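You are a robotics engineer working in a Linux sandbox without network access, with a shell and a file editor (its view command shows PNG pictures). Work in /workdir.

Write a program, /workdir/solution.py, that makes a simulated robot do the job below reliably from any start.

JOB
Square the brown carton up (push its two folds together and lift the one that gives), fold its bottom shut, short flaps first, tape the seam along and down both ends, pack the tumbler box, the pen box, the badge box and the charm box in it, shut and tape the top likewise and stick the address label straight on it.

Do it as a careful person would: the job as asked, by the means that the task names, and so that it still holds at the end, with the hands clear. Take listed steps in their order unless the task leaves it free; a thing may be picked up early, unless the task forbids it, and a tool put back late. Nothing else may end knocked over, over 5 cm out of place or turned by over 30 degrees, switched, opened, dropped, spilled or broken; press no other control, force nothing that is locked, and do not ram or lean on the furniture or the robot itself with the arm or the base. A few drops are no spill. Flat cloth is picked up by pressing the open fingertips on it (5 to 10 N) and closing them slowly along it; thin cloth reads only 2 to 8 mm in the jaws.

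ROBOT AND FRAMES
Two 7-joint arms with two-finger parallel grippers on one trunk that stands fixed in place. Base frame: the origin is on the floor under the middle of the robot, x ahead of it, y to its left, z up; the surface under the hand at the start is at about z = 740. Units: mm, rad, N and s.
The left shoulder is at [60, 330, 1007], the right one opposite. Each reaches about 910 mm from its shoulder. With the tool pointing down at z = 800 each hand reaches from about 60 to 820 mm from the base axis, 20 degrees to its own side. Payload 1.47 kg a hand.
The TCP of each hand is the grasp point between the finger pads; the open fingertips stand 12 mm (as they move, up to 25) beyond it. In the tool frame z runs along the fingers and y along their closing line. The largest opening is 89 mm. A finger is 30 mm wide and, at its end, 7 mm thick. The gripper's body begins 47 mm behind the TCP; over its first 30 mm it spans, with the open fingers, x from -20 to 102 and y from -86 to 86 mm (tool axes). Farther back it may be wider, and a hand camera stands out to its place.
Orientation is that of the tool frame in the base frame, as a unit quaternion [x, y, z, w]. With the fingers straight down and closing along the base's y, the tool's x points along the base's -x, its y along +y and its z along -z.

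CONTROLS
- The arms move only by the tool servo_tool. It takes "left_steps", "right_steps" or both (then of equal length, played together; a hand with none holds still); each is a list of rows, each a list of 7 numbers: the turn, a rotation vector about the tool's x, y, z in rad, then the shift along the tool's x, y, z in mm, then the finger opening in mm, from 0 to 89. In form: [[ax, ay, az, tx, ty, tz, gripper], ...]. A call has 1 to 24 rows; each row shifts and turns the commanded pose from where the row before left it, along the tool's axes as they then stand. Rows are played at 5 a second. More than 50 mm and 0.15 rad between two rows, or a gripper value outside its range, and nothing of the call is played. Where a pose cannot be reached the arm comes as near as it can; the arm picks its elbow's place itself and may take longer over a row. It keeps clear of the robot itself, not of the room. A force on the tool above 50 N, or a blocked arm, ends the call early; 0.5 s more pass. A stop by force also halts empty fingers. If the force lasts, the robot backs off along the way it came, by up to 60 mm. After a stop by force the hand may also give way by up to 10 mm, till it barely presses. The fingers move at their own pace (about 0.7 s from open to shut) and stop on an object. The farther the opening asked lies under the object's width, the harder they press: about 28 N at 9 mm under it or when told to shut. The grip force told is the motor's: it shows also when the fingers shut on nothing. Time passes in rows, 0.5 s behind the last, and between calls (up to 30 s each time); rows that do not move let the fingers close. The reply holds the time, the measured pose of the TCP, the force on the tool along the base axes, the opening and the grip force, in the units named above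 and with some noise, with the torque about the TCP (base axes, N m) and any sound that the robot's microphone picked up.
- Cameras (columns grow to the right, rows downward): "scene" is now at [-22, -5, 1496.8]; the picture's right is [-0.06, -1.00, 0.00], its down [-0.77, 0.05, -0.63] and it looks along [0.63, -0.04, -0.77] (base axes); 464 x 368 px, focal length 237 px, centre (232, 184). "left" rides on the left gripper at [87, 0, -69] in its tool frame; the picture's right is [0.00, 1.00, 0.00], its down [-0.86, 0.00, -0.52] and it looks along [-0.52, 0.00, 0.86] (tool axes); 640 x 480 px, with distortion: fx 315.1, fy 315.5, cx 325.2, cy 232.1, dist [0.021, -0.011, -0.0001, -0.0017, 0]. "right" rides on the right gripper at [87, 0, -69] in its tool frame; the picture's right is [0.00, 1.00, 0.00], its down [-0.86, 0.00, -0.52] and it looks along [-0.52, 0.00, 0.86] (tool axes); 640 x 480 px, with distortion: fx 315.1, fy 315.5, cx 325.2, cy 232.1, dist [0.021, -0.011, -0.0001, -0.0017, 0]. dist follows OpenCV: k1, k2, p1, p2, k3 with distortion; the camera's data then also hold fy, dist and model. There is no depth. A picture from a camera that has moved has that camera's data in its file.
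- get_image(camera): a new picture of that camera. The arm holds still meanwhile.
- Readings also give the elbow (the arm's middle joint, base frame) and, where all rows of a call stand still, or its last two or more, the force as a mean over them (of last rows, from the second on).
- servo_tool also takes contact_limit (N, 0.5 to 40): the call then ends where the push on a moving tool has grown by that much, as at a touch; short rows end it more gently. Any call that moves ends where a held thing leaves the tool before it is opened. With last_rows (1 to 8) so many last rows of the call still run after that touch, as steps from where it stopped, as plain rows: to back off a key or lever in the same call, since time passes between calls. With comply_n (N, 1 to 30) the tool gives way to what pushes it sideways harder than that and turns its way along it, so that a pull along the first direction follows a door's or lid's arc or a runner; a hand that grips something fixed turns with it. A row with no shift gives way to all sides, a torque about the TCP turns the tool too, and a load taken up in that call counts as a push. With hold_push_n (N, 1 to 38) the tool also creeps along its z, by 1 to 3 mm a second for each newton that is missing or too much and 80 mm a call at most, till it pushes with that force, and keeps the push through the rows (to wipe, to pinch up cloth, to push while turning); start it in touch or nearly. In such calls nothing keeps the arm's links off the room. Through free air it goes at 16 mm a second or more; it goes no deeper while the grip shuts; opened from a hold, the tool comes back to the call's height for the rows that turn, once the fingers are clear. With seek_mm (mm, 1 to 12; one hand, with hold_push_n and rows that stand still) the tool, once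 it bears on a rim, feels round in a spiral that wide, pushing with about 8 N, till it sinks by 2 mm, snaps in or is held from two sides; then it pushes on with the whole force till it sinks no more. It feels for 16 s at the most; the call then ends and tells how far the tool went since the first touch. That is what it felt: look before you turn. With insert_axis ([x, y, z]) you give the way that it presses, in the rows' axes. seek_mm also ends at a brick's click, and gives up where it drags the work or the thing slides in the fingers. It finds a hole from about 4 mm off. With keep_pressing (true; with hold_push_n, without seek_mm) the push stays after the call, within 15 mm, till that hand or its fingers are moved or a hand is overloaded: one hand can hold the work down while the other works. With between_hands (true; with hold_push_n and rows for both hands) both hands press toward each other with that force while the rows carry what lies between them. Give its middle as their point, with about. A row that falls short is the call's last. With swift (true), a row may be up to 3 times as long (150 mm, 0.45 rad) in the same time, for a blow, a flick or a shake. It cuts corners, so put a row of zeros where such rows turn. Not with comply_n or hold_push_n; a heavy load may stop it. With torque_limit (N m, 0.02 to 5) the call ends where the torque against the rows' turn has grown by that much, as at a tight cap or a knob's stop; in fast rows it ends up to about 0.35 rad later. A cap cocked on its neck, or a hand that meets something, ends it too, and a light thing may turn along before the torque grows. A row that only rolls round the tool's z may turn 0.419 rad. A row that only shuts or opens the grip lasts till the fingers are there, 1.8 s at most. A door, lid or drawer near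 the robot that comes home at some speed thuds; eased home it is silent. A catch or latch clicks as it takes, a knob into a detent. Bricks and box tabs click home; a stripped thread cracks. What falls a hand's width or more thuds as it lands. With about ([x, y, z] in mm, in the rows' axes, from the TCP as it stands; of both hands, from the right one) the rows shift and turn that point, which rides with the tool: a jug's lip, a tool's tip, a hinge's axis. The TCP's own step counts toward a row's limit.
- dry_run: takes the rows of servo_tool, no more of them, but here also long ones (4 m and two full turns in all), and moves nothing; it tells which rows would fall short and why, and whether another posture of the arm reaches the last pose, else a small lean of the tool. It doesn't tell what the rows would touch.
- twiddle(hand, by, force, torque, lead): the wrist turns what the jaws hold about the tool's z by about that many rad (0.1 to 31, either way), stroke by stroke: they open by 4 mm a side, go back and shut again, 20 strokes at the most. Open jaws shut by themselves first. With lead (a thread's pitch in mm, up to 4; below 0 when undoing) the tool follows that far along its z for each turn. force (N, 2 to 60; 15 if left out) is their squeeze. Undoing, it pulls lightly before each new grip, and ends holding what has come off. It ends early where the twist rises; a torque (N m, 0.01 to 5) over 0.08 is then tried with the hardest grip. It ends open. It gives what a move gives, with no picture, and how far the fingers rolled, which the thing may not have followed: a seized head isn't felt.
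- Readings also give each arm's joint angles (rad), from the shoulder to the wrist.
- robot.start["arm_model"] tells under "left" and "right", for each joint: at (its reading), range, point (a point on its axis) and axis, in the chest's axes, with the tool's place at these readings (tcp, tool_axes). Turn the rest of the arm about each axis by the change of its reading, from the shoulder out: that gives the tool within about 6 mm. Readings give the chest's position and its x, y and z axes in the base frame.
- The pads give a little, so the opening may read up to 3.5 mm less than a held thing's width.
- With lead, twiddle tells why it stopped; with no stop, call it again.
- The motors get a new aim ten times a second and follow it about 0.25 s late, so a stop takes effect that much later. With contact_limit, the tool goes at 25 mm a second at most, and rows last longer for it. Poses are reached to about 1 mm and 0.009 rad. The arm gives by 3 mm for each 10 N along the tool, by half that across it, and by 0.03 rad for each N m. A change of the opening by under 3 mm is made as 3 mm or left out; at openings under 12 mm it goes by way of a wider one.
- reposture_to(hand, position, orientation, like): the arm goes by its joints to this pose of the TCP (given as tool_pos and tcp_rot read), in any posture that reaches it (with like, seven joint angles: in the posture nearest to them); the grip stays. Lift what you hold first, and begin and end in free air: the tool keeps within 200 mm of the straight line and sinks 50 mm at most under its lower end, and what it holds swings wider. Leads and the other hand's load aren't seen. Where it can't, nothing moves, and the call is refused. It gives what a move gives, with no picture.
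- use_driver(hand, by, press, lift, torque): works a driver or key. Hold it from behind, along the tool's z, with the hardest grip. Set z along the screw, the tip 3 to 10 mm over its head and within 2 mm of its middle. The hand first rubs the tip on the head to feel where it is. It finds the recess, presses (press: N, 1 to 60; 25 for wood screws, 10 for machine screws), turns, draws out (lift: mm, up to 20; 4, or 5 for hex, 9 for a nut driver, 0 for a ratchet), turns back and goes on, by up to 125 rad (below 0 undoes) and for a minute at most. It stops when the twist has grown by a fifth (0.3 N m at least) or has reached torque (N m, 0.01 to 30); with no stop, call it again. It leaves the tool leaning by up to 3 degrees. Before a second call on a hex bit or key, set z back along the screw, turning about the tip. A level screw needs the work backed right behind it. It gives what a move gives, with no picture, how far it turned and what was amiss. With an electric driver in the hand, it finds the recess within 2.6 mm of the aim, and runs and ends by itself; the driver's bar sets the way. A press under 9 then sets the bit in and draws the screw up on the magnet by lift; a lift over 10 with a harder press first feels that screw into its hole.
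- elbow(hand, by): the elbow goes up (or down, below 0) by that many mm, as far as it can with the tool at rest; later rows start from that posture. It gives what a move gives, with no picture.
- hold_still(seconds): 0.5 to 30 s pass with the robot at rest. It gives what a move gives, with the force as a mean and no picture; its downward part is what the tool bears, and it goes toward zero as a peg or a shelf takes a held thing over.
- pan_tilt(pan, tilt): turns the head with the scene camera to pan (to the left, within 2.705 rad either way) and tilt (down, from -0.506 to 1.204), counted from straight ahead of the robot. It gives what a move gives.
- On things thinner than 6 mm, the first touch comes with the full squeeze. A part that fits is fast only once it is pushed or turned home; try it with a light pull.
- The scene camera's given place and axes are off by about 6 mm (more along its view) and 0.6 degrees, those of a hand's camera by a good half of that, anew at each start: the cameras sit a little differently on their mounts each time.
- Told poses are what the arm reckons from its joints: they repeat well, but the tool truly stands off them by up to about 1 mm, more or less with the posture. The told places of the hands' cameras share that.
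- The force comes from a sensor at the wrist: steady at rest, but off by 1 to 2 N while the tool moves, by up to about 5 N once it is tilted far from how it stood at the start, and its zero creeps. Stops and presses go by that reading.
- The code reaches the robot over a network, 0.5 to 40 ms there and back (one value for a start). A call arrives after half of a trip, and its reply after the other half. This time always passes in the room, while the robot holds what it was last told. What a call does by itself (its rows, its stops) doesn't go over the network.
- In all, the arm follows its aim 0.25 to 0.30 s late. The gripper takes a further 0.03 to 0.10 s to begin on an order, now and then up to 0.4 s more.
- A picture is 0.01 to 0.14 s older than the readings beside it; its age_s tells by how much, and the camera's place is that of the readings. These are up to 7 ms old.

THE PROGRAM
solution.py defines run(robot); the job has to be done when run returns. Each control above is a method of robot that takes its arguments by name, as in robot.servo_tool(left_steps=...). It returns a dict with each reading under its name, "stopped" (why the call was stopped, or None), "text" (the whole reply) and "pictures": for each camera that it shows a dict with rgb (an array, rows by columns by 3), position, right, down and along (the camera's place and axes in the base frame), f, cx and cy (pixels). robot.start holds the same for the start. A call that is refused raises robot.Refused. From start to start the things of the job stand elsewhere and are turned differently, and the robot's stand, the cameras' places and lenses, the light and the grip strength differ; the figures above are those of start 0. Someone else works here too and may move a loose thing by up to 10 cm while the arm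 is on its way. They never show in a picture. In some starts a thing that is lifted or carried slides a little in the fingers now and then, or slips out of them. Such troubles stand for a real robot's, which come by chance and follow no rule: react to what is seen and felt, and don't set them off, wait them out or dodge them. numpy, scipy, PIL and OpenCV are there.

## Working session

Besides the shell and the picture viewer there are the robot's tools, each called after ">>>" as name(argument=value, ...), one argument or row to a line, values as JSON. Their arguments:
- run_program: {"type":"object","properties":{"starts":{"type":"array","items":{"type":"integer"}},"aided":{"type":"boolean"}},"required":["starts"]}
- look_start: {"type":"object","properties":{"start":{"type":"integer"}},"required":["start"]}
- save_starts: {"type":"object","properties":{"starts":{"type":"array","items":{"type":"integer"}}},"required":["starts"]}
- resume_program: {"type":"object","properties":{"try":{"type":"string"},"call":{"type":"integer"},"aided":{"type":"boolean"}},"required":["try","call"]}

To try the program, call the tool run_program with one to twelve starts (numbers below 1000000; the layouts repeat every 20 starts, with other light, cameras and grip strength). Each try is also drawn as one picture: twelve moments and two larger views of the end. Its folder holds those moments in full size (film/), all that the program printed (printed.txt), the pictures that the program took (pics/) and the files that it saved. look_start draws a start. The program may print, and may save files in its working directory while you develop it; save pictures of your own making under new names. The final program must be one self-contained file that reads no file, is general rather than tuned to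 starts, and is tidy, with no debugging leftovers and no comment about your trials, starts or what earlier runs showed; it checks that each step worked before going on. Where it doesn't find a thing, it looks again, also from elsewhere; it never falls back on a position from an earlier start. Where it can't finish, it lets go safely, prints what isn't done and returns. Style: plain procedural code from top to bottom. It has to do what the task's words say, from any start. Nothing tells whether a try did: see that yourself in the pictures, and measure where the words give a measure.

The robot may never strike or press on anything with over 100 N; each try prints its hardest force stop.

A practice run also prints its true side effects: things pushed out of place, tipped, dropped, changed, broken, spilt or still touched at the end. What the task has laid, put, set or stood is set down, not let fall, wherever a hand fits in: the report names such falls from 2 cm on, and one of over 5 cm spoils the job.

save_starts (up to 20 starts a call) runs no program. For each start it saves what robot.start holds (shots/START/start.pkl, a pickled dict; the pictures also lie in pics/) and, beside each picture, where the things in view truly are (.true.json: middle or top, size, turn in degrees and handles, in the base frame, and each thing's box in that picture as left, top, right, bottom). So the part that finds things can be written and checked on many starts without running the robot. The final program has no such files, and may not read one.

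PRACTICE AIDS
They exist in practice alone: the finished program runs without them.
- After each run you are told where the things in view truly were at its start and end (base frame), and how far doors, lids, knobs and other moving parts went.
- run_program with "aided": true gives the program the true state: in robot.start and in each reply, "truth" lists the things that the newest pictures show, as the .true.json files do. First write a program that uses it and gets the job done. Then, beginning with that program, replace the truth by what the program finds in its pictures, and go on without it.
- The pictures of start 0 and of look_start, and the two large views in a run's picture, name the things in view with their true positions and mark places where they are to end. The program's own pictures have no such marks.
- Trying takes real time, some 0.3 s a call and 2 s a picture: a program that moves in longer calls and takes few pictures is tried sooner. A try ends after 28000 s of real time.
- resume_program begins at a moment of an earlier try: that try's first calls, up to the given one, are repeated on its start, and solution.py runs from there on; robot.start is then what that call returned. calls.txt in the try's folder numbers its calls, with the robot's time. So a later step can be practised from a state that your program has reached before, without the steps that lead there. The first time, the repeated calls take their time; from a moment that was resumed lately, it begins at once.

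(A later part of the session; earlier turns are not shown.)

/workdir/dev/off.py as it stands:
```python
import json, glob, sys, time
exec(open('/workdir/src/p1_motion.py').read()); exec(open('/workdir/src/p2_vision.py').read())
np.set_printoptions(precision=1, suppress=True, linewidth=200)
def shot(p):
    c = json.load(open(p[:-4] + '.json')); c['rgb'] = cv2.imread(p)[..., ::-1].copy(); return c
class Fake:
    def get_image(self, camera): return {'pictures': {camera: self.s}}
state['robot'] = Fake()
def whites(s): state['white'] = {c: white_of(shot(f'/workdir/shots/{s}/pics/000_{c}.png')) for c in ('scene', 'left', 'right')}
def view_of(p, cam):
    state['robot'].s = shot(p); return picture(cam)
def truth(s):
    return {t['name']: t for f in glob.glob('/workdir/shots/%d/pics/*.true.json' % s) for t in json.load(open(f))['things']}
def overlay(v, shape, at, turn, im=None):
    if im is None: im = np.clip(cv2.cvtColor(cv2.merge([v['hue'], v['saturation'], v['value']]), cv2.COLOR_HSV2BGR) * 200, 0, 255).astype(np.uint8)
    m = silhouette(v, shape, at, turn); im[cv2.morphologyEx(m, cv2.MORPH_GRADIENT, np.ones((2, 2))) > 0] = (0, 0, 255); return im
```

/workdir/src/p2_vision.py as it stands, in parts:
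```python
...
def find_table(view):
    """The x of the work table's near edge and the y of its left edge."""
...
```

```bash
cd /workdir; cat dev/lib.py; for f in e7 e10 e12; do echo "#### $f"; cat dev/$f.py; done
```

```text
import numpy as np, cv2, json, pickle
from scipy.spatial.transform import Rotation as Rot
np.set_printoptions(precision=1, suppress=True, linewidth=200)
S = {}
HANDS = ('left', 'right')
X, Y, Z = np.eye(3)
def unit(v):
    v = np.asarray(v, float); return v / np.linalg.norm(v)
def turn(axis, deg):
    return Rot.from_rotvec(unit(axis) * np.radians(deg)).as_matrix()
def frame(z, x):
    z = unit(z); x = np.asarray(x, float); x = unit(x - z * (x @ z))
    return np.column_stack([x, np.cross(z, x), z])
def note(r):
    S.setdefault('r', {}).update(r)
    if 'truth' in r:
        for t in r['truth']: S.setdefault('T', {})[t['name'].replace('brown carton ', '')] = dict(t, at=S['r'].get('clock'))
    return r
def begin(robot):
    S['robot'] = robot; note(robot.start); load_model(dict({'arm_model': MODEL, 'chest position': [0, 0, 1007]}, **robot.start))
    if 'left_tool_pos' not in robot.start: note(robot.hold_still(seconds=0.5))
    for h in HANDS: S['g' + h] = 89 if S['r'][h + '_width'] > 87 else (0 if S['r'][h + '_finger_force'] > 5 or S['r'][h + '_width'] < 2 else S['r'][h + '_width'])
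def pose(h):
    r = S['r']
    return np.array(r[h + '_tool_pos'], float), Rot.from_quat(r[h + '_tcp_rot']).as_matrix()
def force(h): return np.array(S['r'][h + '_contact_force'], float)
def state(tag=''):
    r = S['r']
    print('[%s] t=%.1f' % (tag, r['clock']), ' | '.join('%s %s F%s w%.0f' % (h[0], pose(h)[0], force(h), r[h + '_width']) for h in HANDS), (r.get('stopped') or '')[:110])
def base(h, keep):
    return S['cmd' + h] if keep and 'cmd' + h in S else pose(h)
def go(left=None, right=None, step=45, ang=0.14, tag=None, keep=False, **kw):
    """left/right: a waypoint (p, R[, g]) or a list of them."""
    paths = {h: (w if isinstance(w, list) else [w]) for h, w in (('left', left), ('right', right)) if w is not None}
    cur = {h: base(h, keep) for h in paths}; dense = {h: [] for h in paths}
    for i in range(len(next(iter(paths.values())))):
        n = 1; tgt = {}
        for h, w in paths.items():
            p = cur[h][0] if w[i][0] is None else np.asarray(w[i][0], float); R = cur[h][1] if w[i][1] is None else w[i][1]
            if len(w[i]) > 2 and w[i][2] is not None: S['g' + h] = w[i][2]
            rv = Rot.from_matrix(cur[h][1].T @ R).as_rotvec(); tgt[h] = (p, R, rv)
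            n = max(n, int(np.ceil(np.linalg.norm(p - cur[h][0]) / step)), int(np.ceil(np.linalg.norm(rv) / ang)))
        for h in paths:
            p, R, rv = tgt[h]
            for k in range(1, n + 1):
                dense[h].append((cur[h][0] + (p - cur[h][0]) * k / n, cur[h][1] @ Rot.from_rotvec(rv * k / n).as_matrix(), S['g' + h]))
            cur[h] = (p, R)
    N = len(next(iter(dense.values()))); prev = {h: base(h, keep) for h in paths}
    for i in range(0, N, 24):
        args = {}
        for h in paths:
            p0, R0 = prev[h]; rows = []
            for p, R, g in dense[h][i:i + 24]:
                rows.append([float(v) for v in (*Rot.from_matrix(R0.T @ R).as_rotvec(), *(R0.T @ (p - p0)), g)]); p0, R0 = p, R
            args[h + '_steps'] = rows; prev[h] = (p0, R0)
        r = note(S['robot'].servo_tool(**args, **kw))
        if r['stopped']: break
    for h in paths:
        S['cmd' + h] = pose(h) if r['stopped'] else cur[h]
        e = pose(h)[0] - cur[h][0]; a = np.degrees(Rot.from_matrix(pose(h)[1].T @ cur[h][1]).magnitude())
        if (np.linalg.norm(e) > 4 or a > 2) and not kw.get('contact_limit') and np.linalg.norm(force(h)) < 3:
            print('   short', h, e, round(a, 1), S['r'][h + '_joint angles'], r['text'].split('head pan')[-1][20:300].strip())
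    if tag is not None or r['stopped']: state(tag or '')
    return r
CAM_AT = np.array([87, 0, -69.])
CAM_AXES = np.column_stack([[0, 1, 0], [-0.8554, 0, -0.518], [-0.518, 0, 0.8554]])
def cam_pose(target, dist, along, up):
    a = unit(along); d = np.asarray(up, float); d = unit(d - a * (d @ a))
    u, _, vt = np.linalg.svd(np.column_stack([np.cross(d, a), d, a]) @ CAM_AXES.T); R = u @ vt
    return np.asarray(target, float) - a * dist - R @ CAM_AT, R
def snap(cam, name=None):
    r = note(S['robot'].get_image(camera=cam)); c = r['pictures'][cam]
    if name:
        cv2.imwrite(name + '.png', c['rgb'][..., ::-1])
        json.dump({k: (v.tolist() if hasattr(v, 'tolist') else v) for k, v in c.items() if k != 'rgb'}, open(name + '.json', 'w'))
    return c
def truth(tag=''):
    T = S.get('T', {}); now = S['r'].get('clock'); c = T.get('brown carton', {})
    print('   T', tag, c.get('centre'), c.get('yaw'), c.get('tilt'), '' if c.get('at') == now else '(old)', ' '.join('%s=%.4g' % (''.join(w[0] if w != 'back' else 'k' for w in n.split()), t['now']) for n, t in sorted(T.items()) if 'now' in t and t['at'] == now))
def arm_fk(h, q):
    """Tool place, tool axes, and each joint's point and axis, in the base frame."""
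    m = S['model'][h]; R = np.eye(3); t = S['chest'].copy(); pts = []; axes = []
    for a, p, d in zip(m['axis'], m['point'], np.asarray(q) - m['at']):
        pts.append(R @ p + t); axes.append(R @ a)
        K = np.array([[0, -a[2], a[1]], [a[2], 0, -a[0]], [-a[1], a[0], 0]])
        Q = np.eye(3) + np.sin(d) * K + (1 - np.cos(d)) * K @ K
        t = t + R @ (p - Q @ p); R = R @ Q
    return R @ m['tcp'] + t, R @ m['tool_axes'], np.array(pts), np.array(axes)
def arm_ik(h, p, R, q, rest=None, its=60):
    """Joint angles for a pose, found from q, drawn toward rest; with the error that is left."""
    lim = S['model'][h]['range']; q = np.array(q, float)
    for i in range(its):
        p0, R0, pts, axes = arm_fk(h, q)
        e = np.r_[(p - p0) / 300, Rot.from_matrix(R @ R0.T).as_rotvec()]
        if np.linalg.norm(e) < 1e-3 and (rest is None or i > its // 2): break
        J = np.vstack([np.cross(axes, p0 - pts).T / 300, axes.T])
        Ji = J.T @ np.linalg.inv(J @ J.T + 2e-3 * np.eye(6)); d = Ji @ e
        if rest is not None and i <= its // 2: d += (np.eye(7) - Ji @ J) @ (rest - q) * 0.3
        q = np.clip(q + d * min(1, 0.4 / max(1e-9, np.abs(d).max())), lim[:, 0], lim[:, 1])
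    return q, np.linalg.norm(e) * 300
def load_model(start):
    S['chest'] = np.array(start['chest position'], float); S['model'] = {}
    for h, m in start['arm_model'].items():
        m = {k: np.array(v, float) for k, v in m.items()}
        m['axis'] /= np.linalg.norm(m['axis'], axis=1)[:, None]
        u, _, vt = np.linalg.svd(m['tool_axes'].T); m['tool_axes'] = u @ vt
        S['model'][h] = m
MODEL = {'left': {'at': [0.88122, -0.29025, -0.21293, 2.02947, -0.06178, 1.39591, -2.45481], 'range': [[-3.05433, 3.05433], [-2.02458, 2.05949], [-3.05433, 3.05433], [-0.05236, 3.15905], [-3.05433, 3.05433], [-1.65806, 3.10669], [-3.05433, 3.05433]], 'point': [[60.0, 330.0, 0.0], [60.0, 330.0, 0.0], [6.7, 394.7, 280.7], [46.5, 363.8, 295.4], [320.5, 144.9, 312.2], [320.5, 144.9, 312.2], [379.3, 96.6, 215.3]], 'axis': [[0.0, 0.0, -1.0], [0.7715, 0.6362, 0.0], [0.182, -0.2208, -0.9582], [0.6253, 0.778, -0.0605], [-0.761, 0.6251, 0.1734], [0.6348, 0.7727, 0.0004], [-0.0006, 0.0001, 1.0]], 'slides': [False, False, False, False, False, False, False], 'tcp': [379.4, 96.6, 65.5], 'tool_axes': [[-1.0, 0.001, -0.0006], [0.001, 1.0, -0.0001], [0.0006, -0.0001, -1.0]]}, 'right': {'at': [1.30062, -0.72431, -0.75695, 2.22198, -0.47456, 1.50011, -2.41938], 'range': [[-3.05433, 3.05433], [-2.02458, 2.05949], [-3.05433, 3.05433], [-0.05236, 3.15905], [-3.05433, 3.05433], [-1.65806, 3.10669], [-3.05433, 3.05433]], 'point': [[60.0, -330.0, 0.0], [60.0, -330.0, 0.0], [8.2, -517.1, 219.4], [50.6, -499.2, 244.7], [334.1, -296.9, 289.2], [334.1, -296.9, 289.2], [391.2, -246.8, 192.2]], 'axis': [[0.0, 0.0, 1.0], [-0.9637, 0.2669, 0.0], [-0.1768, -0.6386, 0.7489], [-0.5634, 0.6896, 0.455], [0.7491, 0.6587, -0.0709], [-0.6604, 0.7509, -0.0009], [0.0005, -0.0008, -1.0]], 'slides': [False, False, False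, False, False, False, False], 'tcp': [391.3, -246.9, 42.4], 'tool_axes': [[-1.0, 0.0009, -0.0005], [0.0009, 1.0, -0.0008], [0.0005, -0.0008, -1.0]]}}

REST = np.array([0.6, -0.3, -0.4, 2.0, -0.2, 1.3, 0.0])
def joints(h): return np.array(S['r'][h + '_joint angles'])
def best_posture(h, p, R):
    lim = S['model'][h]['range']; best = None
    for q5 in (-0.2, -1.5, 1.5):
        for q7 in (-2, 0, 2):
            q0 = REST.copy(); q0[4] = q5; q0[6] = q7
            q, err = arm_ik(h, np.asarray(p, float), R, q0, q0)
            margin = np.minimum(q - lim[:, 0], lim[:, 1] - q)
            cost = err + np.abs(q - REST)[:6].sum() + 10 * np.maximum(0, 0.4 - margin).sum()
            if best is None or cost < best[0]: best = (cost, q)
    return best[1]
def reach(h, p, R, tag=None):
    q = best_posture(h, p, R)
    r = note(S['robot'].reposture_to(hand=h, position=[float(v) for v in p], orientation=[float(v) for v in Rot.from_matrix(R).as_quat()], like=[float(v) for v in q]))
    S['cmd' + h] = pose(h)
    print('   reach', h, np.round(q, 2).tolist(), S['r'][h + '_joint angles'], 't', r['clock'])
    if tag is not None or r['stopped']: state(tag or '')
def follow(h, path, seeds=None):
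    """The joint angles at the first pose from which the whole path keeps farthest off the limits."""
    lim = S['model'][h]['range']; best = (-1e9, None)
    for q5 in (-1.5, -0.2, 1.5):
        for q7 in (-2, 0, 2):
            q0 = REST.copy(); q0[4] = q5; q0[6] = q7
            q, err = arm_ik(h, *path[0][:2], q0, q0, its=40)
            if err > 2: continue
            qs = [q]; worst = 0
            for w in path[1:]:
                q, err = arm_ik(h, w[0], w[1], q); qs.append(q); worst = max(worst, err)
            qs = np.array(qs); score = min(0.5, np.minimum(qs - lim[:, 0], lim[:, 1] - qs).min()) - worst - 0.03 * np.abs(qs[0] - REST)[:4].sum()
            if score > best[0]: best = (score, qs[0])
    return best
def reach_for(h, path, tag=None):
    score, q = follow(h, path); p, R = path[0][:2]
    r = note(S['robot'].reposture_to(hand=h, position=[float(v) for v in p], orientation=[float(v) for v in Rot.from_matrix(R).as_quat()], like=[float(v) for v in q]))
    S['cmd' + h] = pose(h)
    print('   reach', h, 'score %.2f' % score, np.round(q, 2).tolist(), S['r'][h + '_joint angles'], 't', r['clock'])
    if tag is not None or r['stopped']: state(tag or '')
def jt(): print('   J', S['r']['left_joint angles'], S['r']['right_joint angles'])
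def hold(s): return note(S['robot'].hold_still(seconds=s))
def rad(a): return np.radians(a)
def tip_pose(point, m, R, g=0):
    """The closed fingertips touch a face at point; m is the face's outward normal."""
    return np.asarray(point, float) + m * (15 * abs(m @ R[:, 0]) + 7 * abs(m @ R[:, 1])) - 25 * R[:, 2], R, g
def flap_pose(H, n, th, r, R, gap=0):
    d = np.cos(rad(th)) * Z - np.sin(rad(th)) * n; m = np.cos(rad(th)) * n + np.sin(rad(th)) * Z
    return tip_pose(H + r * d + (1.75 + gap) * m, m, R)
def pitched(n, p, x=None):
    z = -n * np.cos(rad(p)) - Z * np.sin(rad(p))
    return frame(z, Z * np.cos(rad(p)) - n * np.sin(rad(p)) if x is None else x)
def squeeze_pose(c, e, side, roll, pitch, half, g=45):
    f = np.cross(e, Z); up = np.cos(rad(roll)) * Z + np.sin(rad(roll)) * f
    a = rad(pitch); z = -side * e * np.cos(a) - up * np.sin(a)
    R = frame(z, up)
    return c + side * e * half - 22.5 * z - 12 * R[:, 0] * np.sign(pitch), R, g
def tip_len(g): return np.interp(g, [0, 30, 45, 60, 75, 89], [25, 24.3, 23, 21, 17.5, 12])
def tip_pose(point, m, R, g=0):
    """The fingertips touch a face, their middle over point; m is the face's outward normal."""
    return np.asarray(point, float) + m * (15 * abs(m @ R[:, 0]) + (7 + g / 2) * abs(m @ R[:, 1])) - tip_len(g) * R[:, 2], R, g
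def flap_pose(H, n, th, r, R, gap=0, g=0):
    d = np.cos(rad(th)) * Z - np.sin(rad(th)) * n; m = np.cos(rad(th)) * n + np.sin(rad(th)) * Z
    return tip_pose(H + r * d + (1.75 + gap) * m, m, R, g)
def two(ws, **kw): return go(left=[w['left'] for w in ws], right=[w['right'] for w in ws], **dict(dict(keep=True), **kw))
def carton():
    T = S['T']; c = (np.array(T['left wall']['centre']) + T['right wall']['centre']) / 2
    return c, turn(Z, T['brown carton']['yaw'] + 90) @ Y
def edge_pose(H, n, th, R, press=1.0, lift=0, g=0):
    """The fingertips bear down on the flap's upper edge."""
    d = np.cos(rad(th)) * Z - np.sin(rad(th)) * n; m = np.cos(rad(th)) * n + np.sin(rad(th)) * Z
    depth = press * np.interp(th, [0, 3, 8, 20, 30, 45, 60, 90], [2.5, 5, 7, 7, 5, 3.2, 2.5, 2])
    return tip_pose(H + 85 * d + 1.75 * m + (lift - depth) * Z, Z, R, g)
GUN = dict(delta=30, u=-187, w=1.0)
def gun_hand(roller, u, v, g=0):
    w = np.cross(u, v); d = rad(GUN['delta'])
    return np.asarray(roller, float) + GUN['u'] * u + 33.5 * v + GUN['w'] * w, frame(-w * np.cos(d) + u * np.sin(d), u), g
def gun_pose(roller, t, alpha):
    a = rad(alpha); return gun_hand(roller, -np.cos(a) * t - np.sin(a) * Z, -np.sin(a) * t + np.cos(a) * Z)
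def tq(h): return np.round(S['r'][h + '_torque'], 2).tolist()
def extra(r): return r['text'].split('head pan')[1].split('\n', 1)[1].strip()[:200] if '\n' in r['text'].split('head pan')[1] else ''
def corner_pose(point, R, g):
    return np.asarray(point, float) + 15 * R[:, 0] - tip_len(g) * R[:, 2], R, g
def batch_fk(h, q):
    m = S['model'][h]; n = len(q); R = np.tile(np.eye(3), (n, 1, 1)); t = np.tile(S['chest'], (n, 1))
    pts = np.empty((n, 7, 3)); axes = np.empty((n, 7, 3)); d = q - m['at']
    for j, (a, p) in enumerate(zip(m['axis'], m['point'])):
        pts[:, j] = R @ p + t; axes[:, j] = R @ a
        K = np.cross(np.eye(3), a)
        R = R @ (np.eye(3) + np.sin(d[:, j, None, None]) * K + (1 - np.cos(d[:, j, None, None])) * (K @ K))
        t = pts[:, j] - R @ p
    return R @ m['tcp'] + t, R @ m['tool_axes'], pts, axes
def batch_ik(h, p, R, q, its):
    lim = S['model'][h]['range']
    for i in range(its + 1):
        p0, R0, pts, axes = batch_fk(h, q)
        e = np.c_[(p - p0) / 300, np.cross(R0, R, axisa=1, axisb=0).sum(1) / 2]
        if i == its: break
        J = np.concatenate([np.cross(axes, p0[:, None] - pts) / 300, axes], 2)
        d = (J @ np.linalg.solve(J.transpose(0, 2, 1) @ J + 1e-3 * np.eye(6), e[..., None]))[..., 0]
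        q = np.clip(q + d * np.minimum(1, 0.4 / (1e-9 + np.abs(d).max(1)))[:, None], lim[:, 0], lim[:, 1])
    return q, np.linalg.norm(p - p0, axis=1) + 100 * np.linalg.norm(R0 - R, axis=(1, 2)), pts
def dense(path, step=40, ang=0.15):
    out = [path[0][:2]]
    for (p0, R0, *_), (p1, R1, *_) in zip(path, path[1:]):
        rv = Rot.from_matrix(R0.T @ R1).as_rotvec(); n = int(max(np.linalg.norm(p1 - p0) / step, np.linalg.norm(rv) / ang)) + 1
        out += [(p0 + (p1 - p0) * k / n, R0 @ Rot.from_rotvec(rv * k / n).as_matrix()) for k in range(1, n + 1)]
    return out
def track(h, q, path):
    lim = S['model'][h]['range']; score = np.full(len(q), 0.5)
    for p, R in dense(path):
        q1, err, pts = batch_ik(h, p, R, q, 3)
        margin = np.minimum(q1 - lim[:, 0], lim[:, 1] - q1).min(1)
        score = np.min([score, margin - np.maximum(0, err - 1) / 10, (pts[:, 3, 2] - 880) / 300, 0.9 - np.abs(q1 - q).max(1)], axis=0); q = q1
    return score, q
def postures(h, path, n=120):
    q = REST + np.random.default_rng(0).uniform(-1, 1, (n, 7)) * [1.2, 0.8, 1.2, 0.6, 2.8, 1.5, 2.8]
    q, err, _ = batch_ik(h, *path[0][:2], q, 30); q = q[err < 1]
    if not len(q): return np.zeros(0), q
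    return track(h, q, path)[0], q
def reach_for(h, path, tag=None):
    score, q = postures(h, path); p, R = path[0][:2]
    cost = -score + 0.03 * np.abs(q - joints(h)).sum(1) + 0.05 * np.abs(q - REST)[:, :4].sum(1)
    for i in np.argsort(cost)[:6]:
        try:
            r = note(S['robot'].reposture_to(hand=h, position=[float(v) for v in p], orientation=[float(v) for v in Rot.from_matrix(R).as_quat()], like=[float(v) for v in q[i]])); break
        except S['robot'].Refused as e: print('refused', str(e)[:150])
    S['cmd' + h] = pose(h)
    print('   reach', h, 'score %.2f' % score[i], np.round(q[i], 1).tolist(), np.round(joints(h), 1).tolist(), 't', r['clock'])
    if tag is not None or r['stopped']: state(tag or '')
def squeeze_pose(c, az, side, roll, pitch, half, g=45):
    e = turn(Z, az) @ X; up = turn(e, roll) @ Z
    R = frame(-side * e * np.cos(rad(pitch)) - up * np.sin(rad(pitch)), up)
    return c + side * e * half - 22.5 * R[:, 2] + 12 * np.sign(pitch) * (up - R[:, 0]), R, g
def flip_path(c0, az0, c1, az1, side, way, mid, azm, half=115, p0=35, p1=35):
    P = lambda c, az, roll, pitch: squeeze_pose(np.asarray(c, float), az, side, way * roll, pitch, half)
    return [P(c0, az0, 180, -p0), P(c0 + 50 * Z, az0, 180, -p0), P(mid, azm, 180, -p0)] + [P(mid, azm, r, np.interp(r, [0, 40, 140, 180], [p1, 20, -20, -p0])) for r in range(170, -1, -10)] + [P(c1 + 80 * Z, az1, 0, p1), P(c1, az1, 0, p1)]
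def down_pose(tip, az, g, lean=0):
    """Fingertips' middle at tip, camera toward az, wrist leaning toward the camera."""
    d = turn(Z, az) @ X; R = frame(-Z * np.cos(rad(lean)) - d * np.sin(rad(lean)), d)
    return np.asarray(tip, float) - 21.5 * R[:, 2], R, g
def set_down(h, pose_at, z0, z1, g):
    hold(0.5); f0 = force(h)[2]
    for z in np.arange(z0, z1, -2.5):
        go(**{h: pose_at(z, 0)}, keep=True)
        if force(h)[2] - f0 > 2.5 + max(0, -f0): break
    print('   set', z, 'f0 %.1f' % f0, force(h))
    go(**{h: pose_at(z + 1, g)}, keep=True); go(**{h: pose_at(z + 1, g)}, keep=True)
#### e7
def run(robot):
    begin(robot); state('begin')
    RD = frame(-Z, X)
    S['cmdleft'] = (np.array([440, -32, 767.4]), RD); S['cmdright'] = (np.array([440, -458, 766.4]), RD)
    yA0 = -37.
    def yA(th): return yA0 - 170 * (1 - np.cos(np.radians(min(th, 90))))
    def right(th, pre, down=0):
        t = np.radians(th); yB = yA(th) - 240
        g = np.radians(np.clip((th - 20) * 0.6, 0, 38)); R = frame([0, -np.sin(g), -np.cos(g)], X)
        inner = np.array([0, np.cos(g), -np.sin(g)])
        corner = np.array([440, yB - 170 * np.cos(t) - 3.5 * np.sin(t) + pre, 743.5 + 170 * np.sin(t) + 1.5 - down])
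        return (corner - 12 * inner - 15.5 * R[:, 2], R, 0)
    def left(th, pre):
        g = np.radians(np.clip(th - 25, 0, 48)); R = frame([0, -np.sin(g), -np.cos(g)], X)
        h = 2.4 + 14 * np.sin(g)
        edge = np.array([440, yA(th) - pre + (3.5 / np.sin(np.radians(th)) - max(0, h - 3.5) / np.tan(np.radians(th)) if th > 25 else 0), 740 + h])
        inner = np.array([0, -np.cos(g), np.sin(g)])
        return (edge - 7 * inner - 25 * R[:, 2], R, 0)
    for seq in ([(2, 8), (2.5, 16), (3.5, 16), (5, 15), (7, 13)], [(10, 10), (14, 7), (20, 5)], [(30, 4), (40, 4), (50, 4), (60, 4)], [(70, 3), (80, 3), (90, 3)]):
        r = go(left=[left(*a) for a in seq], right=[right(*a) for a in seq], step=4 if seq[0][0] < 10 else 12, keep=True, tag=str(seq[-1])); snap('scene'); truth()
    go(right=right(90, 3, 3), keep=True, tag='down'); snap('scene', 's0'); truth()
    p, R = pose('left'); go(left=[(p + [0, 60, 60], R), (p + [0, 200, 200], R)], tag='left away'); snap('left', 'l0'); truth()
    for seq in ([(100, 2, 3), (110, 1, 3)], [(120, 1, 3), (130, 0, 3)], [(140, 0, 2), (150, 0, 2)], [(145, 0, 0), (140, 0, 0)], [(135, 0, 0), (130, 0, 0)], [(125, 0, 0), (120, 0, 0)], [(115, 0, 0), (110, 0, 0)], [(105, 0, 0), (100, 0, 0)], [(95, 0, 0), (90, 0, 0)]):
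        r = go(right=[right(*a) for a in seq], step=10, keep=True, tag=str(seq[-1])); truth()
    snap('left', 'l3'); snap('scene', 's3'); truth()
#### e10
def squeeze_pose(c, e, side, roll, pitch, half, g=45):
    f = np.cross(e, Z); up = np.cos(np.radians(roll)) * Z + np.sin(np.radians(roll)) * f
    a = np.radians(pitch); z = -side * e * np.cos(a) - up * np.sin(a)
    R = frame(z, up)
    return c + side * e * half - 22.5 * z - 12 * R[:, 0] * np.sign(pitch), R, g
def run(robot):
    begin(robot); state('begin')
    def right(th, pre, down=0, yB=-449):
        t = np.radians(th)
        g = np.radians(np.clip((th - 20) * 0.6, 0, 38)); R = frame([0, -np.sin(g), -np.cos(g)], X)
        inner = np.array([0, np.cos(g), -np.sin(g)])
        corner = np.array([440, yB - 170 * np.cos(t) - 3.5 * np.sin(t) + pre, 743.5 + 170 * np.sin(t) + 1.5 - down])
        return (corner - 12 * inner - 15.5 * R[:, 2], R, 0)
    S['cmdright'] = right(129, 2, 3)[:2]
    hold(10)
    for th in (115, 100, 90, 80):
        go(right=right(th, -2, -2), step=12, keep=True); truth('%d F=%s' % (th, force('right')))
    p, R = pose('right'); go(right=(p + [0, -60, 30], R)); snap('scene'); truth('rest')
    c = np.array(S['T']['brown carton']['centre'], float); print(c)
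    c = np.array([c[0], c[1], 850.])
    P = lambda c, roll, half: dict(left=squeeze_pose(c, Y, 1, roll, 25, half), right=squeeze_pose(c, Y, -1, roll, 25, half))
    for h in HANDS:
        reach_for(h, [P(c + 30 * Z, -30, 190)[h]] + [P(c, r, 118)[h] for r in (-30, 0, 30, 60)])
    go(**P(c, -30, 135), tag='near'); jt(); snap('scene', 's0')
    for half in (124, 121, 118, 115):
        go(**P(c, -30, half), keep=True, step=4, tag='half %d' % half); truth()
    snap('left', 'l0')
    go(**P(c + 60 * Z, -30, 115), keep=True, step=12, tag='lifted'); truth()
    W = [P(c + 60 * Z, r, 115) for r in (-15, 0, 15, 30, 45, 60)]
    go(left=[w['left'] for w in W], right=[w['right'] for w in W], keep=True, ang=0.1, tag='turned'); jt(); snap('scene', 's1'); truth()
    print({k: v.get('centre') for k, v in S['T'].items()})
    c2 = np.array([c[0], c[1], 876.])
    for dz in (6, 2, 0, -2):
        go(**P(c2 + dz * Z, 60, 115), keep=True, step=8, tag='down %d' % dz); truth()
    go(**P(c2 - 2 * Z, 60, 124), keep=True, step=3, tag='let go')
    go(**P(c2 + 10 * Z, 60, 170), keep=True, step=20, tag='away'); snap('scene', 's2'); snap('left', 'l2'); snap('right', 'r2'); truth()
    print({k: v.get('centre') for k, v in S['T'].items()})
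#### e12
def run(robot):
    begin(robot); state('begin')
    P = lambda c, roll, half: dict(left=squeeze_pose(c, Y, 1, roll, 25, half), right=squeeze_pose(c, Y, -1, roll, 25, half))
    for h in HANDS: S['cmd' + h] = P(np.array([440, -334, 910.]), 60, 115)[h][:2]; S['g' + h] = 45
    c2 = np.array([505, -240, 876.])
    two([P(c2 + 34 * Z, 60, 115)], step=20, tag='carried'); truth()
    two([P(c2 + 4 * Z, 60, 115), P(c2, 60, 118)], step=8, tag='down'); truth()
    two([P(c2, 60, 126)], step=3, tag='let go')
    two([P(c2 + 10 * Z, 60, 170)], step=20, tag='away'); snap('scene'); truth()
    c, e = carton(); f = np.cross(e, Z); print(c, e)
    def short(side, th, gap=0, r=55):
        n = side * e; return flap_pose(c + 121.7 * n + 47 * Z, n, th, r, pitched(n, np.interp(th, [0, 90, 135], [30, 50, 62])), gap, 50)
    def both(ths, gap=0, **kw): return two([dict(left=short(1, t, gap), right=short(-1, t, gap)) for t in ths], **kw)
    both([0], 50); jt()
    both([0], 5)
    for t in (10, 30, 50, 70, 90, 110):
        both([t - 10, t], step=12, tag='fold %d' % t); truth()
        if np.linalg.norm(force('right')) > 15: return
    jt(); snap('scene', 's0')
    hold(12); state('held'); truth()
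    both([100, 90, 80, 70, 60, 50], 3, step=12, tag='back'); truth()
    both([40], 100); snap('scene', 's1'); snap('left', 'l1'); truth()
    c, e = carton(); f = np.cross(e, Z); print(c, e)
    def long(side, th, gap=0, r=55, s=0):
        n = side * f
        R = frame(-Z - 0.3 * n + side * 0.4 * e, X)
        return flap_pose(c + 86.7 * n + 50.7 * Z + s * e, n, th, r, R, gap)
    for h, side in (('left', -1), ('right', 1)):
        p, R, g = long(side, 0, 25)
        reach_for(h, [(p + 70 * Z, R)] + [long(side, t) for t in (0, 45, 90)])
    def both(ths, gap=0, **kw): return two([dict(left=long(-1, t, gap), right=long(1, t, gap)) for t in ths], **kw)
    both([0], 25, tag='long'); jt()
    for t in (0, 5, 10, 15, 20, 25, 30, 40, 50, 60, 70, 80, 90):
        both([t], step=12, tag='long %d' % t); truth()
        if np.linalg.norm(force('right')) > 18: break
    snap('scene', 's2'); snap('left', 'l2'); snap('right', 'r2')
```

```bash
cd /workdir; for f in e14 e15 e16 e17 e19 e20 e21 e22 e23; do echo "#### $f"; cat dev/$f.py; done
```

```text
#### e14
def run(robot):
    begin(robot); state('begin')
    c = np.array([485.5, -241, 876.]); e = Y; f = X
    RD = frame(-Z, f)
    hold_at = lambda z: (c + 35 * f + (z - c[2] + 12) * Z, RD, 89)
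    RL = frame(-Z - 0.5 * e, f)
    L = lambda th, **k: edge_pose(c - 86.7 * f + 50.7 * Z + 90 * e, -f, th, RL, **k)
    go(left=(pose('left')[0] + [-30, 30, 40], None, 0), right=(pose('right')[0] + 50 * Z, None))
    reach_for('right', [hold_at(1060), hold_at(925)])
    reach_for('left', [L(0, lift=60)] + [L(t) for t in (0, 45, 90)])
    go(right=hold_at(975), left=L(0, lift=15), tag='over')
    go(right=hold_at(918), keep=True, step=8, tag='hold'); truth()
    for t in (0, 3, 8, 14, 20, 30, 45, 60, 75, 90):
        go(left=L(t), keep=True, step=8, tag='long %d' % t); truth()
        if np.linalg.norm(force('left')) > 30: return
    jt(); snap('scene', 's1')
    go(right=hold_at(1040), keep=True, step=20, tag='up'); truth()
    RR = frame(-Z + 0.2 * e, f)
    Rf = lambda th, **k: edge_pose(c + 86.7 * f + 50.7 * Z - 40 * e, f, th, RR, **k)
    go(right=Rf(0, lift=25), tag='out'); jt()
    go(left=[L(t, lift=6) for t in (80, 65, 50, 40)] + [L(40, lift=50)], keep=True, step=10, tag='released'); truth()
    go(right=Rf(0, lift=8), keep=True)
    for t in (0, 3, 8, 14, 20, 30, 45, 60, 75, 90):
        go(right=Rf(t), keep=True, step=8, tag='long %d' % t); truth()
        if np.linalg.norm(force('right')) > 30: return
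    jt(); snap('scene', 's2'); hold(6); state('held')
    go(right=[Rf(t, lift=6) for t in (80, 65, 50, 40)] + [Rf(40, lift=60)], keep=True, step=10, tag='released'); truth()
    p, R = pose('right'); go(right=(p + [0, -200, 40], R))
    RB = pitched(e, 60)
    c, e = carton()
    B = lambda z: tip_pose(c + 65 * e + (z - c[2]) * Z, Z, RB, 76)
    go(left=B(1010), tag='bridge'); jt()
    for z in (975, 955, 940, 932, 928, 925, 922):
        go(left=B(z), keep=True, step=7, tag='bridge %d' % z); truth()
        if np.linalg.norm(force('left')) > 18: break
    snap('scene', 's3'); snap('left', 'l3')
#### e15
def run(robot):
    begin(robot); state('begin')
    c = np.array([485.7, -241, 928.5]); t = Y
    p, R = pose('left'); corner = p + tip_len(77) * R[:, 2] - 15 * R[:, 0]; corner[2] = 914
    S['cmdleft'] = corner_pose(corner + 8 * Z, R, 76)[:2]; S['gleft'] = 76
    go(left=[corner_pose(corner, pitched(Y, a), 76) for a in (60, 52, 44, 35)], keep=True, ang=0.08, tag='lean'); snap('left', 'l0'); truth()
    u = turn(Z, 10) @ X; v = np.cross(Z, u); roller = np.array([474, -591, 771.5]) + 141.5 * u - 50.5 * v
    G = lambda dz, g: gun_hand(roller + dz * Z, u, v, g)
    reach('right', *G(130, 0)[:2])
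    go(right=G(130, 50)); go(right=G(0, 50), step=30, tag='down')
    go(right=G(0, 0), tag='grip'); print(S['r']['right_width'], S['r']['right_finger_force']); snap('right', 'r0')
    go(right=[G(40, 0), G(200, 0), gun_pose(c - 240 * t + 60 * Z, t, 82)], step=30, tag='turned'); jt()
    snap('right', 'r1'); snap('left', 'l1'); snap('scene', 's1'); print(S['T']['blue tape gun'], tq('right'))
    go(right=gun_pose(c - 155 * t - 45 * Z, t, 84), step=25, tag='near'); jt(); hold(0.5); state('still'); print(tq('right')); snap('left', 'l2'); snap('scene', 's2'); print(S['T']['blue tape gun'])
    for s in (-145, -140, -136, -132, -128, -124):
        r = go(right=gun_pose(c + s * t - 45 * Z, t, 84), keep=True, tag='in %d' % s); print(tq('right'), extra(r))
        if force('right')[1] < -4: break
    for dz in (-35, -20, -5):
        r = go(right=gun_pose(c + s * t + dz * Z, t, 84), keep=True, step=5, tag='up %d' % dz); print(tq('right'), extra(r)); truth()
    snap('left', 'l3')
    for ds, dz in ((-126, 3), (-120, 6), (-110, 6), (-95, 6), (-75, 6)):
        r = go(right=gun_pose(c + max(s, ds) * t + dz * Z, t, 84), keep=True, step=5, tag='over %d' % ds); print(tq('right'), extra(r)); truth()
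    snap('left', 'l4'); snap('scene', 's4'); print(list(S['T']))
#### e16
def run(robot):
    begin(robot); state('begin')
    c = np.array([485.7, -241, 928.5]); t = Y
    S['cmdright'] = gun_pose(c - 75 * t + 6 * Z, t, 84)[:2]; S['gright'] = 0; S['gleft'] = 76
    def roll(s, dz, a, step=8):
        r = go(right=gun_pose(c + s * t + dz * Z, t, a), keep=True, step=step, ang=0.06, tag='s %d dz %d a %d' % (s, dz, a)); print('     ', tq('right'), extra(r))
    for s in (-50, -25, 0): roll(s, 6, 84)
    snap('left', 'l0')
    p, R = pose('left'); go(left=[(p + [0, 0, 12], R), (p + [0, 60, 40], R)], step=10, tag='left off'); snap('left', 'l1')
    go(left=cam_pose(c + 110 * t, 390, [-0.38, -0.9, -0.15], Z), tag='left away'); jt(); snap('left', 'l2')
    for s, a in ((30, 74), (60, 64), (90, 54), (110, 44), (122, 40)): roll(s, 6, a)
    snap('left', 'l3'); snap('scene', 's3')
    for s, dz in ((128, 5), (132, 0), (134, -6), (134, -15), (134, -30), (134, -45)): roll(s, dz, 40, 5)
    snap('left', 'l4'); snap('scene', 's4')
    for a in (46, 52, 58, 64): roll(134, -45, a)
    snap('left', 'l5'); snap('scene', 's5')
    for s in (140, 150, 170): roll(s, -45, 64, 5)
    snap('left', 'l6'); snap('scene', 's6')
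#### e17
def run(robot):
    begin(robot); state('begin')
    c = np.array([485.7, -241, 928.5]); t = Y
    S['cmdright'] = gun_pose(c - 128 * t - 45 * Z, t, 84)[:2]; S['gright'] = 0; S['gleft'] = 76
    def roll(s, dz, a, step=8):
        r = go(right=gun_pose(c + s * t + dz * Z, t, a), keep=True, step=step, ang=0.06)
        print('s %d dz %d a %d' % (s, dz, a), force('right'), force('left'), tq('right'), extra(r)); return 'rip' in r['text']
    n = 0
    for s in (-125, -122, -119): n += roll(s, -45, 84)
    for dz in (-35, -25, -15, -8, -25, -40, -55, -65): n += roll(-120, dz, 84, 5)
    if not n:
        for a in (100, 115):
            roll(-130, -55, a)
            for dz in (-55, -40, -25, -10): n += roll(-121, dz, a, 5)
            if n: break
    roll(-170, -20, 84); roll(-170, 60, 84, 20); roll(-60, 60, 84, 20); snap('left', 'l0')
    for dz in (20, 12, 9, 6): roll(-60, dz, 84, 5)
    for s in (-40, -20): roll(s, 6, 84)
    roll(-20, 40, 84); snap('left', 'l1'); roll(-60, 140, 84, 20); snap('left', 'l2')
    u = turn(Z, 10) @ X; v = np.cross(Z, u); roller = np.array([474, -591, 771.5]) + 141.5 * u - 50.5 * v
    G = lambda dz, g: gun_hand(roller + dz * Z, u, v, g)
    r = go(right=[gun_pose(c - 240 * t + 60 * Z, t, 82), G(200, 0), G(40, 0)], step=30, tag='back'); print(extra(r))
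    go(right=G(1, 0), step=8, tag='down'); go(right=G(1, 50), tag='open'); go(right=G(130, 89), tag='up')
    reach('right', *cam_pose(c - 123 * t - 30 * Z, 230, [0.3, 1, -0.55], Z)); snap('right', 'r0')
    p, R = pose('left'); go(left=(p + [0, 0, 12], R), step=10); go(left=(p + [0, 60, 60], R)); snap('left', 'l3'); snap('right', 'r1'); snap('scene', 's1')
#### e19
def run(robot):
    begin(robot)
    L = np.array([650, 75, 830.])
    go(left=(pose('left')[0] + [0, 150, 0], None, 24))
    reach('right', *cam_pose(L - 20 * X, 190, [0.25, 1, -0.28], Z)); snap('right', 'r0')
    R = frame(X, -Y); P = lambda back, dz=0, g=24: (L + [-57 + 15 - 25 - back, 0, dz], R, g)
    reach_for('left', [P(60, 80), P(0)])
    go(left=P(40)); snap('left', 'l0'); snap('right', 'r1')
    go(left=P(0), step=10, tag='at'); snap('right', 'r2'); snap('left', 'l1')
    go(left=P(0, 0, 0), keep=True, tag='shut'); print(S['r']['left_width'], S['r']['left_finger_force']); snap('right', 'r3')
    for dz in (5, 15, 30, 50):
        r = go(left=P(0, dz, 0), keep=True, step=5, tag='up %d' % dz); print(extra(r)); snap('right', 'r%d' % (dz + 100))
    snap('left', 'l2')
#### e20
def run(robot):
    begin(robot); state('begin')
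    S['gleft'] = 0
    top = 753.5; L = np.array([440, -330, top]); d = -Y
    def P(h, pitch, back=0, g=0):
        z = d * np.cos(rad(pitch)) - Z * np.sin(rad(pitch))
        R = frame(z, np.cross(d, Z))
        tip = L - d * (57 - 15 + back) + h * Z
        return tip - 25 * z, R, g
    go(right=(pose('right')[0] + [0, -150, 100], None), left=(pose('left')[0] + [-30, 0, 60], None, 0))
    reach_for('right', [cam_pose(L + 20 * Y + 10 * Z, 210, [0.9, 0.25, -0.55], Z)])
    reach_for('left', [P(170, 35), P(12, 38), P(14, 42, 50)]); go(left=P(100, 35), tag='over'); jt(); snap('right', 'r0'); snap('left', 'l0')
    for h in (80, 70, 60, 50, 35, 20, 12):
        r = go(left=P(h, 38), keep=True, step=8, tag='h %d' % h); snap('right', 'r%d' % (200 - h))
    snap('left', 'l1')
    r = go(left=P(14, 42, 0, 10), keep=True, tag='open'); snap('right', 'r300')
    for b in (8, 16, 30, 50):
        r = go(left=P(14, 42, b, 10), keep=True, step=5, tag='back %d' % b); snap('right', 'r%d' % (300 + b))
    snap('left', 'l2')
#### e21
def run(robot):
    begin(robot); state('begin')
    c0 = np.array([485.7, -241, 856.]); c1 = np.array([505, -230, 812.]); mid = np.array([470, -220, 955.])
    SIDE = dict(left=1, right=-1)
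    P = lambda c, az, roll, pitch, half: {h: squeeze_pose(c, az, SIDE[h], roll, pitch, half) for h in HANDS}
    F = {h: flip_path(c0, 90, c1, 120, SIDE[h], 1, mid, 100) for h in HANDS}
    go(left=(pose('left')[0] + [0, 60, 40], None, 45), right=(pose('right')[0] + [0, 0, 80], None, 45))
    for h in HANDS: reach_for(h, [P(c0 + 110 * Z, 90, 180, -35, 220)[h]] + F[h])
    go(**P(c0, 90, 180, -35, 140), tag='near'); snap('scene', 's0'); snap('left', 'l0')
    for half in (127, 124, 121, 118, 115):
        two([P(c0, 90, 180, -35, half)], step=4, tag='half %d' % half)
    W = [{h: F[h][i] for h in HANDS} for i in range(len(F['left']))]
    two(W[1:3], step=20, ang=0.08, tag='lifted'); snap('scene', 's1')
    for i in range(3, 21, 3):
        two(W[i:i + 3], step=20, ang=0.09, tag='roll %d' % i); snap('scene', 's%d' % (10 + i))
    two(W[21:22], step=20, ang=0.08, tag='over'); jt()
    for dz in (15, 8, 4, 0, -3):
        two([P(c1 + dz * Z, 120, 0, 35, 115)], step=15, tag='down %d' % dz)
    snap('scene', 's40')
    two([P(c1 - 3 * Z, 120, 0, 35, 126)], step=3, tag='let go')
    two([P(c1 + 10 * Z, 120, 0, 35, 170)], step=20, tag='away'); snap('scene', 's41'); snap('left', 'l1'); snap('right', 'r1')
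#### e22
def run(robot):
    begin(robot); state('begin')
    c = np.array([503.5, -230, 0]); e = turn(Z, 120) @ X; f = np.cross(e, Z)
    go(left=(pose('left')[0] + 30 * e + 200 * Z, pitched(e, 60)), right=(pose('right')[0] + 30 * e * 0 - 60 * X + 200 * Z, pitched(-e, 60)), tag='up')
    def move(h, a, az0, b, az1, w, zg, zb, high, lean=0, name=''):
        A = lambda z, g: down_pose([a[0], a[1], z], az0, g, lean); B = lambda z, g: down_pose([b[0], b[1], z], az1, g, lean)
        path = [A(980, 89), A(zg, 89), A(high, 0), B(high, 0), B(zb, 0)]
        if track(h, joints(h)[None], [pose(h)] + path)[0][0] < 0.15: reach_for(h, [A(1020, 89)] + path)
        go(**{h: [A(980, min(89, w + 24)), A(zg + 60, min(89, w + 24))]}); go(**{h: A(zg, min(89, w + 24))}, step=25, keep=True)
        go(**{h: A(zg, w - 9)}, keep=True); hold(0.5); print(name, S['r'][h + '_width'], S['r'][h + '_finger_force'], force(h))
        A2 = lambda z, g: A(z, w - 9); B2 = lambda z, g: B(z, g or w - 9)
        r = go(**{h: A2(zg + 20, 0)}, keep=True, step=7); hold(0.5); print('   lifted', S['r'][h + '_width'], S['r'][h + '_finger_force'], force(h), tq(h))
        if r['stopped']: raise SystemExit
        r = go(**{h: [A2(high, 0), B2(high, 0)]}, keep=True, step=35); snap(h, name + '0')
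        if r['stopped']: raise SystemExit
        r = go(**{h: B2(zb + 15, 0)}, keep=True, step=20); snap(h, name + '1'); print('   in', force(h))
        if r['stopped']: raise SystemExit
        set_down(h, B2, zb + 5, zb - 10, w + 8)
        go(**{h: B(980, w + 8)}, step=25); snap(h, name + '2')
    move('left', (538, 242), 32, (470, 130), 103 - 180, 56, 765, 765, 900, name='a')
    go(left=(pose('left')[0] + [-50, 250, 50], None))
    move('right', (470, 130), 103, c - 35 * e, 120, 56, 765, 772, 975, name='t')
    P = lambda ff, z: down_pose(c - 35 * e + ff * f + z * Z, 120, 0)
    go(right=P(39, 900)); go(right=P(39, 775), step=25); print(force('right'))
    for ff in (30, 20, 10, 0, -10, -18): go(right=P(ff, 775), keep=True, step=8); print('push', ff, force('right'))
    go(right=[P(-10, 775), P(0, 975)], step=25); snap('right', 'p')
#### e23
def run(robot):
    begin(robot); state('begin')
    c = np.array([503.5, -230, 0]); e = turn(Z, 120) @ X; f = np.cross(e, Z)
    def move(h, a, az0, b, az1, w, zg, zb, high, lean=0, name=''):
        A = lambda z, g: down_pose([a[0], a[1], z], az0, g, lean); B = lambda z, g: down_pose([b[0], b[1], z], az1, g, lean)
        path = [A(980, 89), A(zg, 89), A(high, 0), B(high, 0), B(zb, 0)]
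        if track(h, joints(h)[None], [pose(h)] + path)[0][0] < 0.15: reach_for(h, [A(1020, 89)] + path)
        go(**{h: [A(980, min(89, w + 24)), A(zg + 60, min(89, w + 24))]}); go(**{h: A(zg, min(89, w + 24))}, step=25, keep=True)
        go(**{h: A(zg, w - 9)}, keep=True); hold(0.5); print(name, S['r'][h + '_width'], S['r'][h + '_finger_force'], force(h))
        A2 = lambda z, g: A(z, w - 9); B2 = lambda z, g: B(z, g or w - 9)
        r = go(**{h: A2(zg + 20, 0)}, keep=True, step=7); hold(0.5); print('   lifted', S['r'][h + '_width'], S['r'][h + '_finger_force'], force(h), tq(h))
        if r['stopped']: raise SystemExit
        r = go(**{h: [A2(high, 0), B2(high, 0)]}, keep=True, step=35); snap(h, name + '0')
        if r['stopped']: raise SystemExit
        r = go(**{h: B2(zb + 15, 0)}, keep=True, step=20); snap(h, name + '1'); print('   in', force(h))
        if r['stopped']: raise SystemExit
        set_down(h, B2, zb + 5, zb - 10, w + 8)
        go(**{h: B(980, w + 8)}, step=25); snap(h, name + '2')
    def P(ff, z, tilt):
        R = frame(-Z * np.cos(rad(tilt)) + f * np.sin(rad(tilt)), e)
        return c - 35 * e + ff * f + z * Z - 25 * R[:, 2], R, 0
    go(right=P(52, 950, 20)); r = go(right=P(52, 785, 20), step=20); print(force('right'))
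    if r['stopped']: return
    for w in ((42, 782, 14), (34, 778, 6), (26, 772, 0), (15, 770, -5), (0, 770, -8), (-12, 770, -8), (-18, 770, -8)): go(right=P(*w), keep=True, step=8); print('push', w, force('right'))
    go(right=[P(-8, 775, -4), P(0, 975, 0)], step=25); snap('right', 'p')
    move('right', (388, 87), 103, c - 35 * e + 12 * f, 120, 32, 746, 753, 975, name='p')
    move('right', (618, -77), 21, c + 76 * e, -60, 56, 751, 758, 975, 11, name='b')
    move('right', (511, 8), 122 - 180, c + 76 * e, -60, 48, 747, 784, 975, 11, name='c')
    snap('scene', 's')
```

View /workdir/start0/pics/000_scene.png

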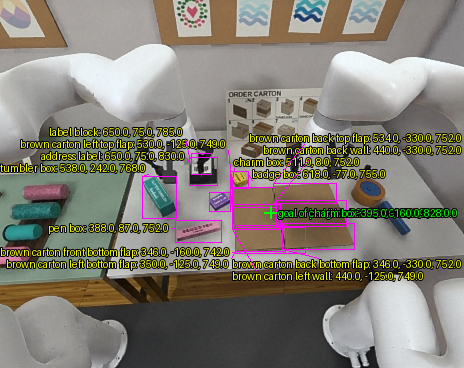

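```bash
cd /workdir/dev; cat maps.py | head -50; cat > lay.py <<'E'
exec(open('off.py').read())
for s in range(20):
    T = truth(s); whites(s); tb = find_table(view_of(f'../shots/{s}/pics/000_scene.png', 'scene'))
    def g(n):
        t = T.get(n); return '%s(%d,%d,%d)' % (n[:3], t['centre'][0], t['centre'][1], t['yaw']) if t else n[:3] + '?'
    print(s, 'tab %d %d' % tb, *[g(n) for n in ('brown carton', 'tumbler box', 'pen box', 'badge box', 'charm box', 'label block', 'blue tape gun')])
print(json.dumps(truth(0)['brown carton'])[:600]); print(list(truth(0)))
E
python3 lay.py
```

```text
import json,glob,pickle,numpy as np,cv2,sys
from geo import *
ims=[]
for s in range(20):
    c=load(f'/workdir/shots/{s}/pics/000_scene.png')
    sc=3.0
    im=ortho(c,[1100,600,740],[0,-1,0],[-1,0,0],int(1550/sc),int(950/sc),sc)[...,::-1].copy()
    def px(x,y): return (int((600-y)/sc),int((1100-x)/sc))
    T={}
    for f in glob.glob(f'/workdir/shots/{s}/pics/*.true.json'):
        for t in json.load(open(f))['things']: T[t['name']]=t
    for n,t in T.items():
        if 'size' in t and 'centre' in t and n!='address label':
            a=np.radians(t['yaw']); u=np.array([np.cos(a),np.sin(a)]); v=np.array([-u[1],u[0]]); cc=np.array(t['centre'][:2]); L,W=t['size'][0]/2,t['size'][1]/2
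            if n=='brown carton': cc=cc+85*u; L,W=205,136
            cv2.polylines(im,[np.array([px(*(cc+i*L*u+j*W*v)) for i,j in((1,1),(1,-1),(-1,-1),(-1,1))])],True,(0,255,255),1)
    for x in (300,500,700):
        for y in (300,0,-300,-600): cv2.drawMarker(im,px(x,y),(0,0,255),0,7)
    cv2.putText(im,str(s),(4,20),0,0.7,(0,0,255),2); ims.append(im)
cv2.imwrite('/workdir/tmp/a.png',np.vstack([np.hstack(ims[i:i+4]) for i in range(0,20,4)]))
0 tab 244 372 bro(440,-160,-90) tum(538,242,-148) pen(388,87,-77) bad(618,-77,21) cha(511,8,122) lab(650,75,-90) blu?
1 tab 344 380 bro(527,-199,-64) tum(748,216,11) pen(584,7,-172) bad(719,-64,0) cha(506,130,2) lab? blu?
2 tab 200 424 bro(377,-146,-80) tum(634,247,172) pen(684,108,92) bad(381,69,-114) cha(569,-4,-94) lab(569,124,-101) blu?
3 tab 352 328 bro(521,-339,-9) tum(607,193,175) pen(525,-36,-20) bad(538,88,104) cha(678,-153,-145) lab(705,17,-108) blu?
4 tab 336 316 bro(556,-238,-100) tum(509,186,118) pen(490,-43,-174) bad(646,131,-60) cha(632,43,-25) lab(750,25,-90) blu?
5 tab 200 460 bro(455,-76,-118) tum(501,340,-20) pen(405,222,21) bad(619,63,91) cha(675,208,-177) lab(571,189,-78) blu?
6 tab 392 472 bro(601,-47,-101) tum(744,351,173) pen(644,120,-2) bad(557,224,156) cha(797,14,-64) lab(732,224,-92) blu?
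7 tab 364 372 bro(540,-160,-90) tum(571,279,-54) pen(565,22,-1) bad(488,102,-109) cha(739,-48,-139) lab(750,75,-90) blu?
8 tab 292 484 bro(490,-60,-90) tum(546,298,-22) pen(431,122,-12) bad(584,157,-105) cha(384,250,167) lab(700,175,-90) blu?
9 tab 244 312 bro(486,-248,-76) tum(494,191,-116) pen(476,-6,-110) bad(366,119,61) cha(777,31,-15) lab(643,30,-97) blu?
10 tab 288 440 bro(500,-134,-100) tum(620,163,-74) pen(493,39,174) bad(476,167,29) cha(406,255,162) lab(740,105,-107) blu?
11 tab 200 384 bro(390,-160,-90) tum(427,280,-162) pen(464,106,-88) bad(567,193,-131) cha(281,111,7) lab(600,75,-90) blu?
12 tab 256 332 bro(423,-263,-96) tum(545,240,-172) pen(418,-17,27) bad(517,133,150) cha(645,-147,-173) lab? blu?
13 tab 240 320 bro(361,-217,-73) tum(532,9,-126) pen(588,-178,-82) bad(543,208,110) cha(317,68,-20) lab(670,49,-90) blu?
14 tab 404 388 bro? tum(556,203,-163) pen(615,22,-1) bad(474,50,110) cha(748,191,-9) lab? blu?
15 tab 232 440 bro(440,-110,-90) tum(503,305,122) pen(465,72,-1) bad(363,142,26) cha(518,150,2) lab(650,125,-90) blu?
16 tab 344 328 bro(531,-226,-91) tum(559,215,29) pen(436,18,-93) bad(570,-39,84) cha(715,-77,153) lab(703,60,-94) blu?
17 tab 276 328 bro(417,-217,-69) tum(385,177,120) pen(550,62,-54) bad(659,-174,-19) cha(745,165,-92) lab(700,25,-90) blu?
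18 tab 400 448 bro(601,-108,-68) tum(532,254,177) pen(529,57,1) bad(779,246,-36) cha(590,148,-179) lab? blu?
19 tab 388 376 bro(555,-161,-84) tum(757,235,64) pen(598,72,101) bad(464,167,-157) cha(549,285,-144) lab(706,63,-107) blu?
{"name": "brown carton", "centre": [440.0, -160.0, 742.0], "size": [240.0, 101.0, 4.0], "yaw": -90.0, "tilt": 0, "foot_top_z": [740.0, 743.0], "box": [73, 131, 230, 206]}
['brown carton', 'tumbler box', 'brown carton inside', 'pen box', 'badge box', 'charm box', 'address label', 'brown carton back bottom flap', 'brown carton back wall', 'brown carton front bottom flap', 'brown carton left bottom flap', 'brown carton left wall', 'brown carton back top flap', 'brown carton front top flap', 'brown carton left top flap', 'label block']
```

```bash
cd /workdir/dev; python3 maps.py
```

```text
(no output)
```

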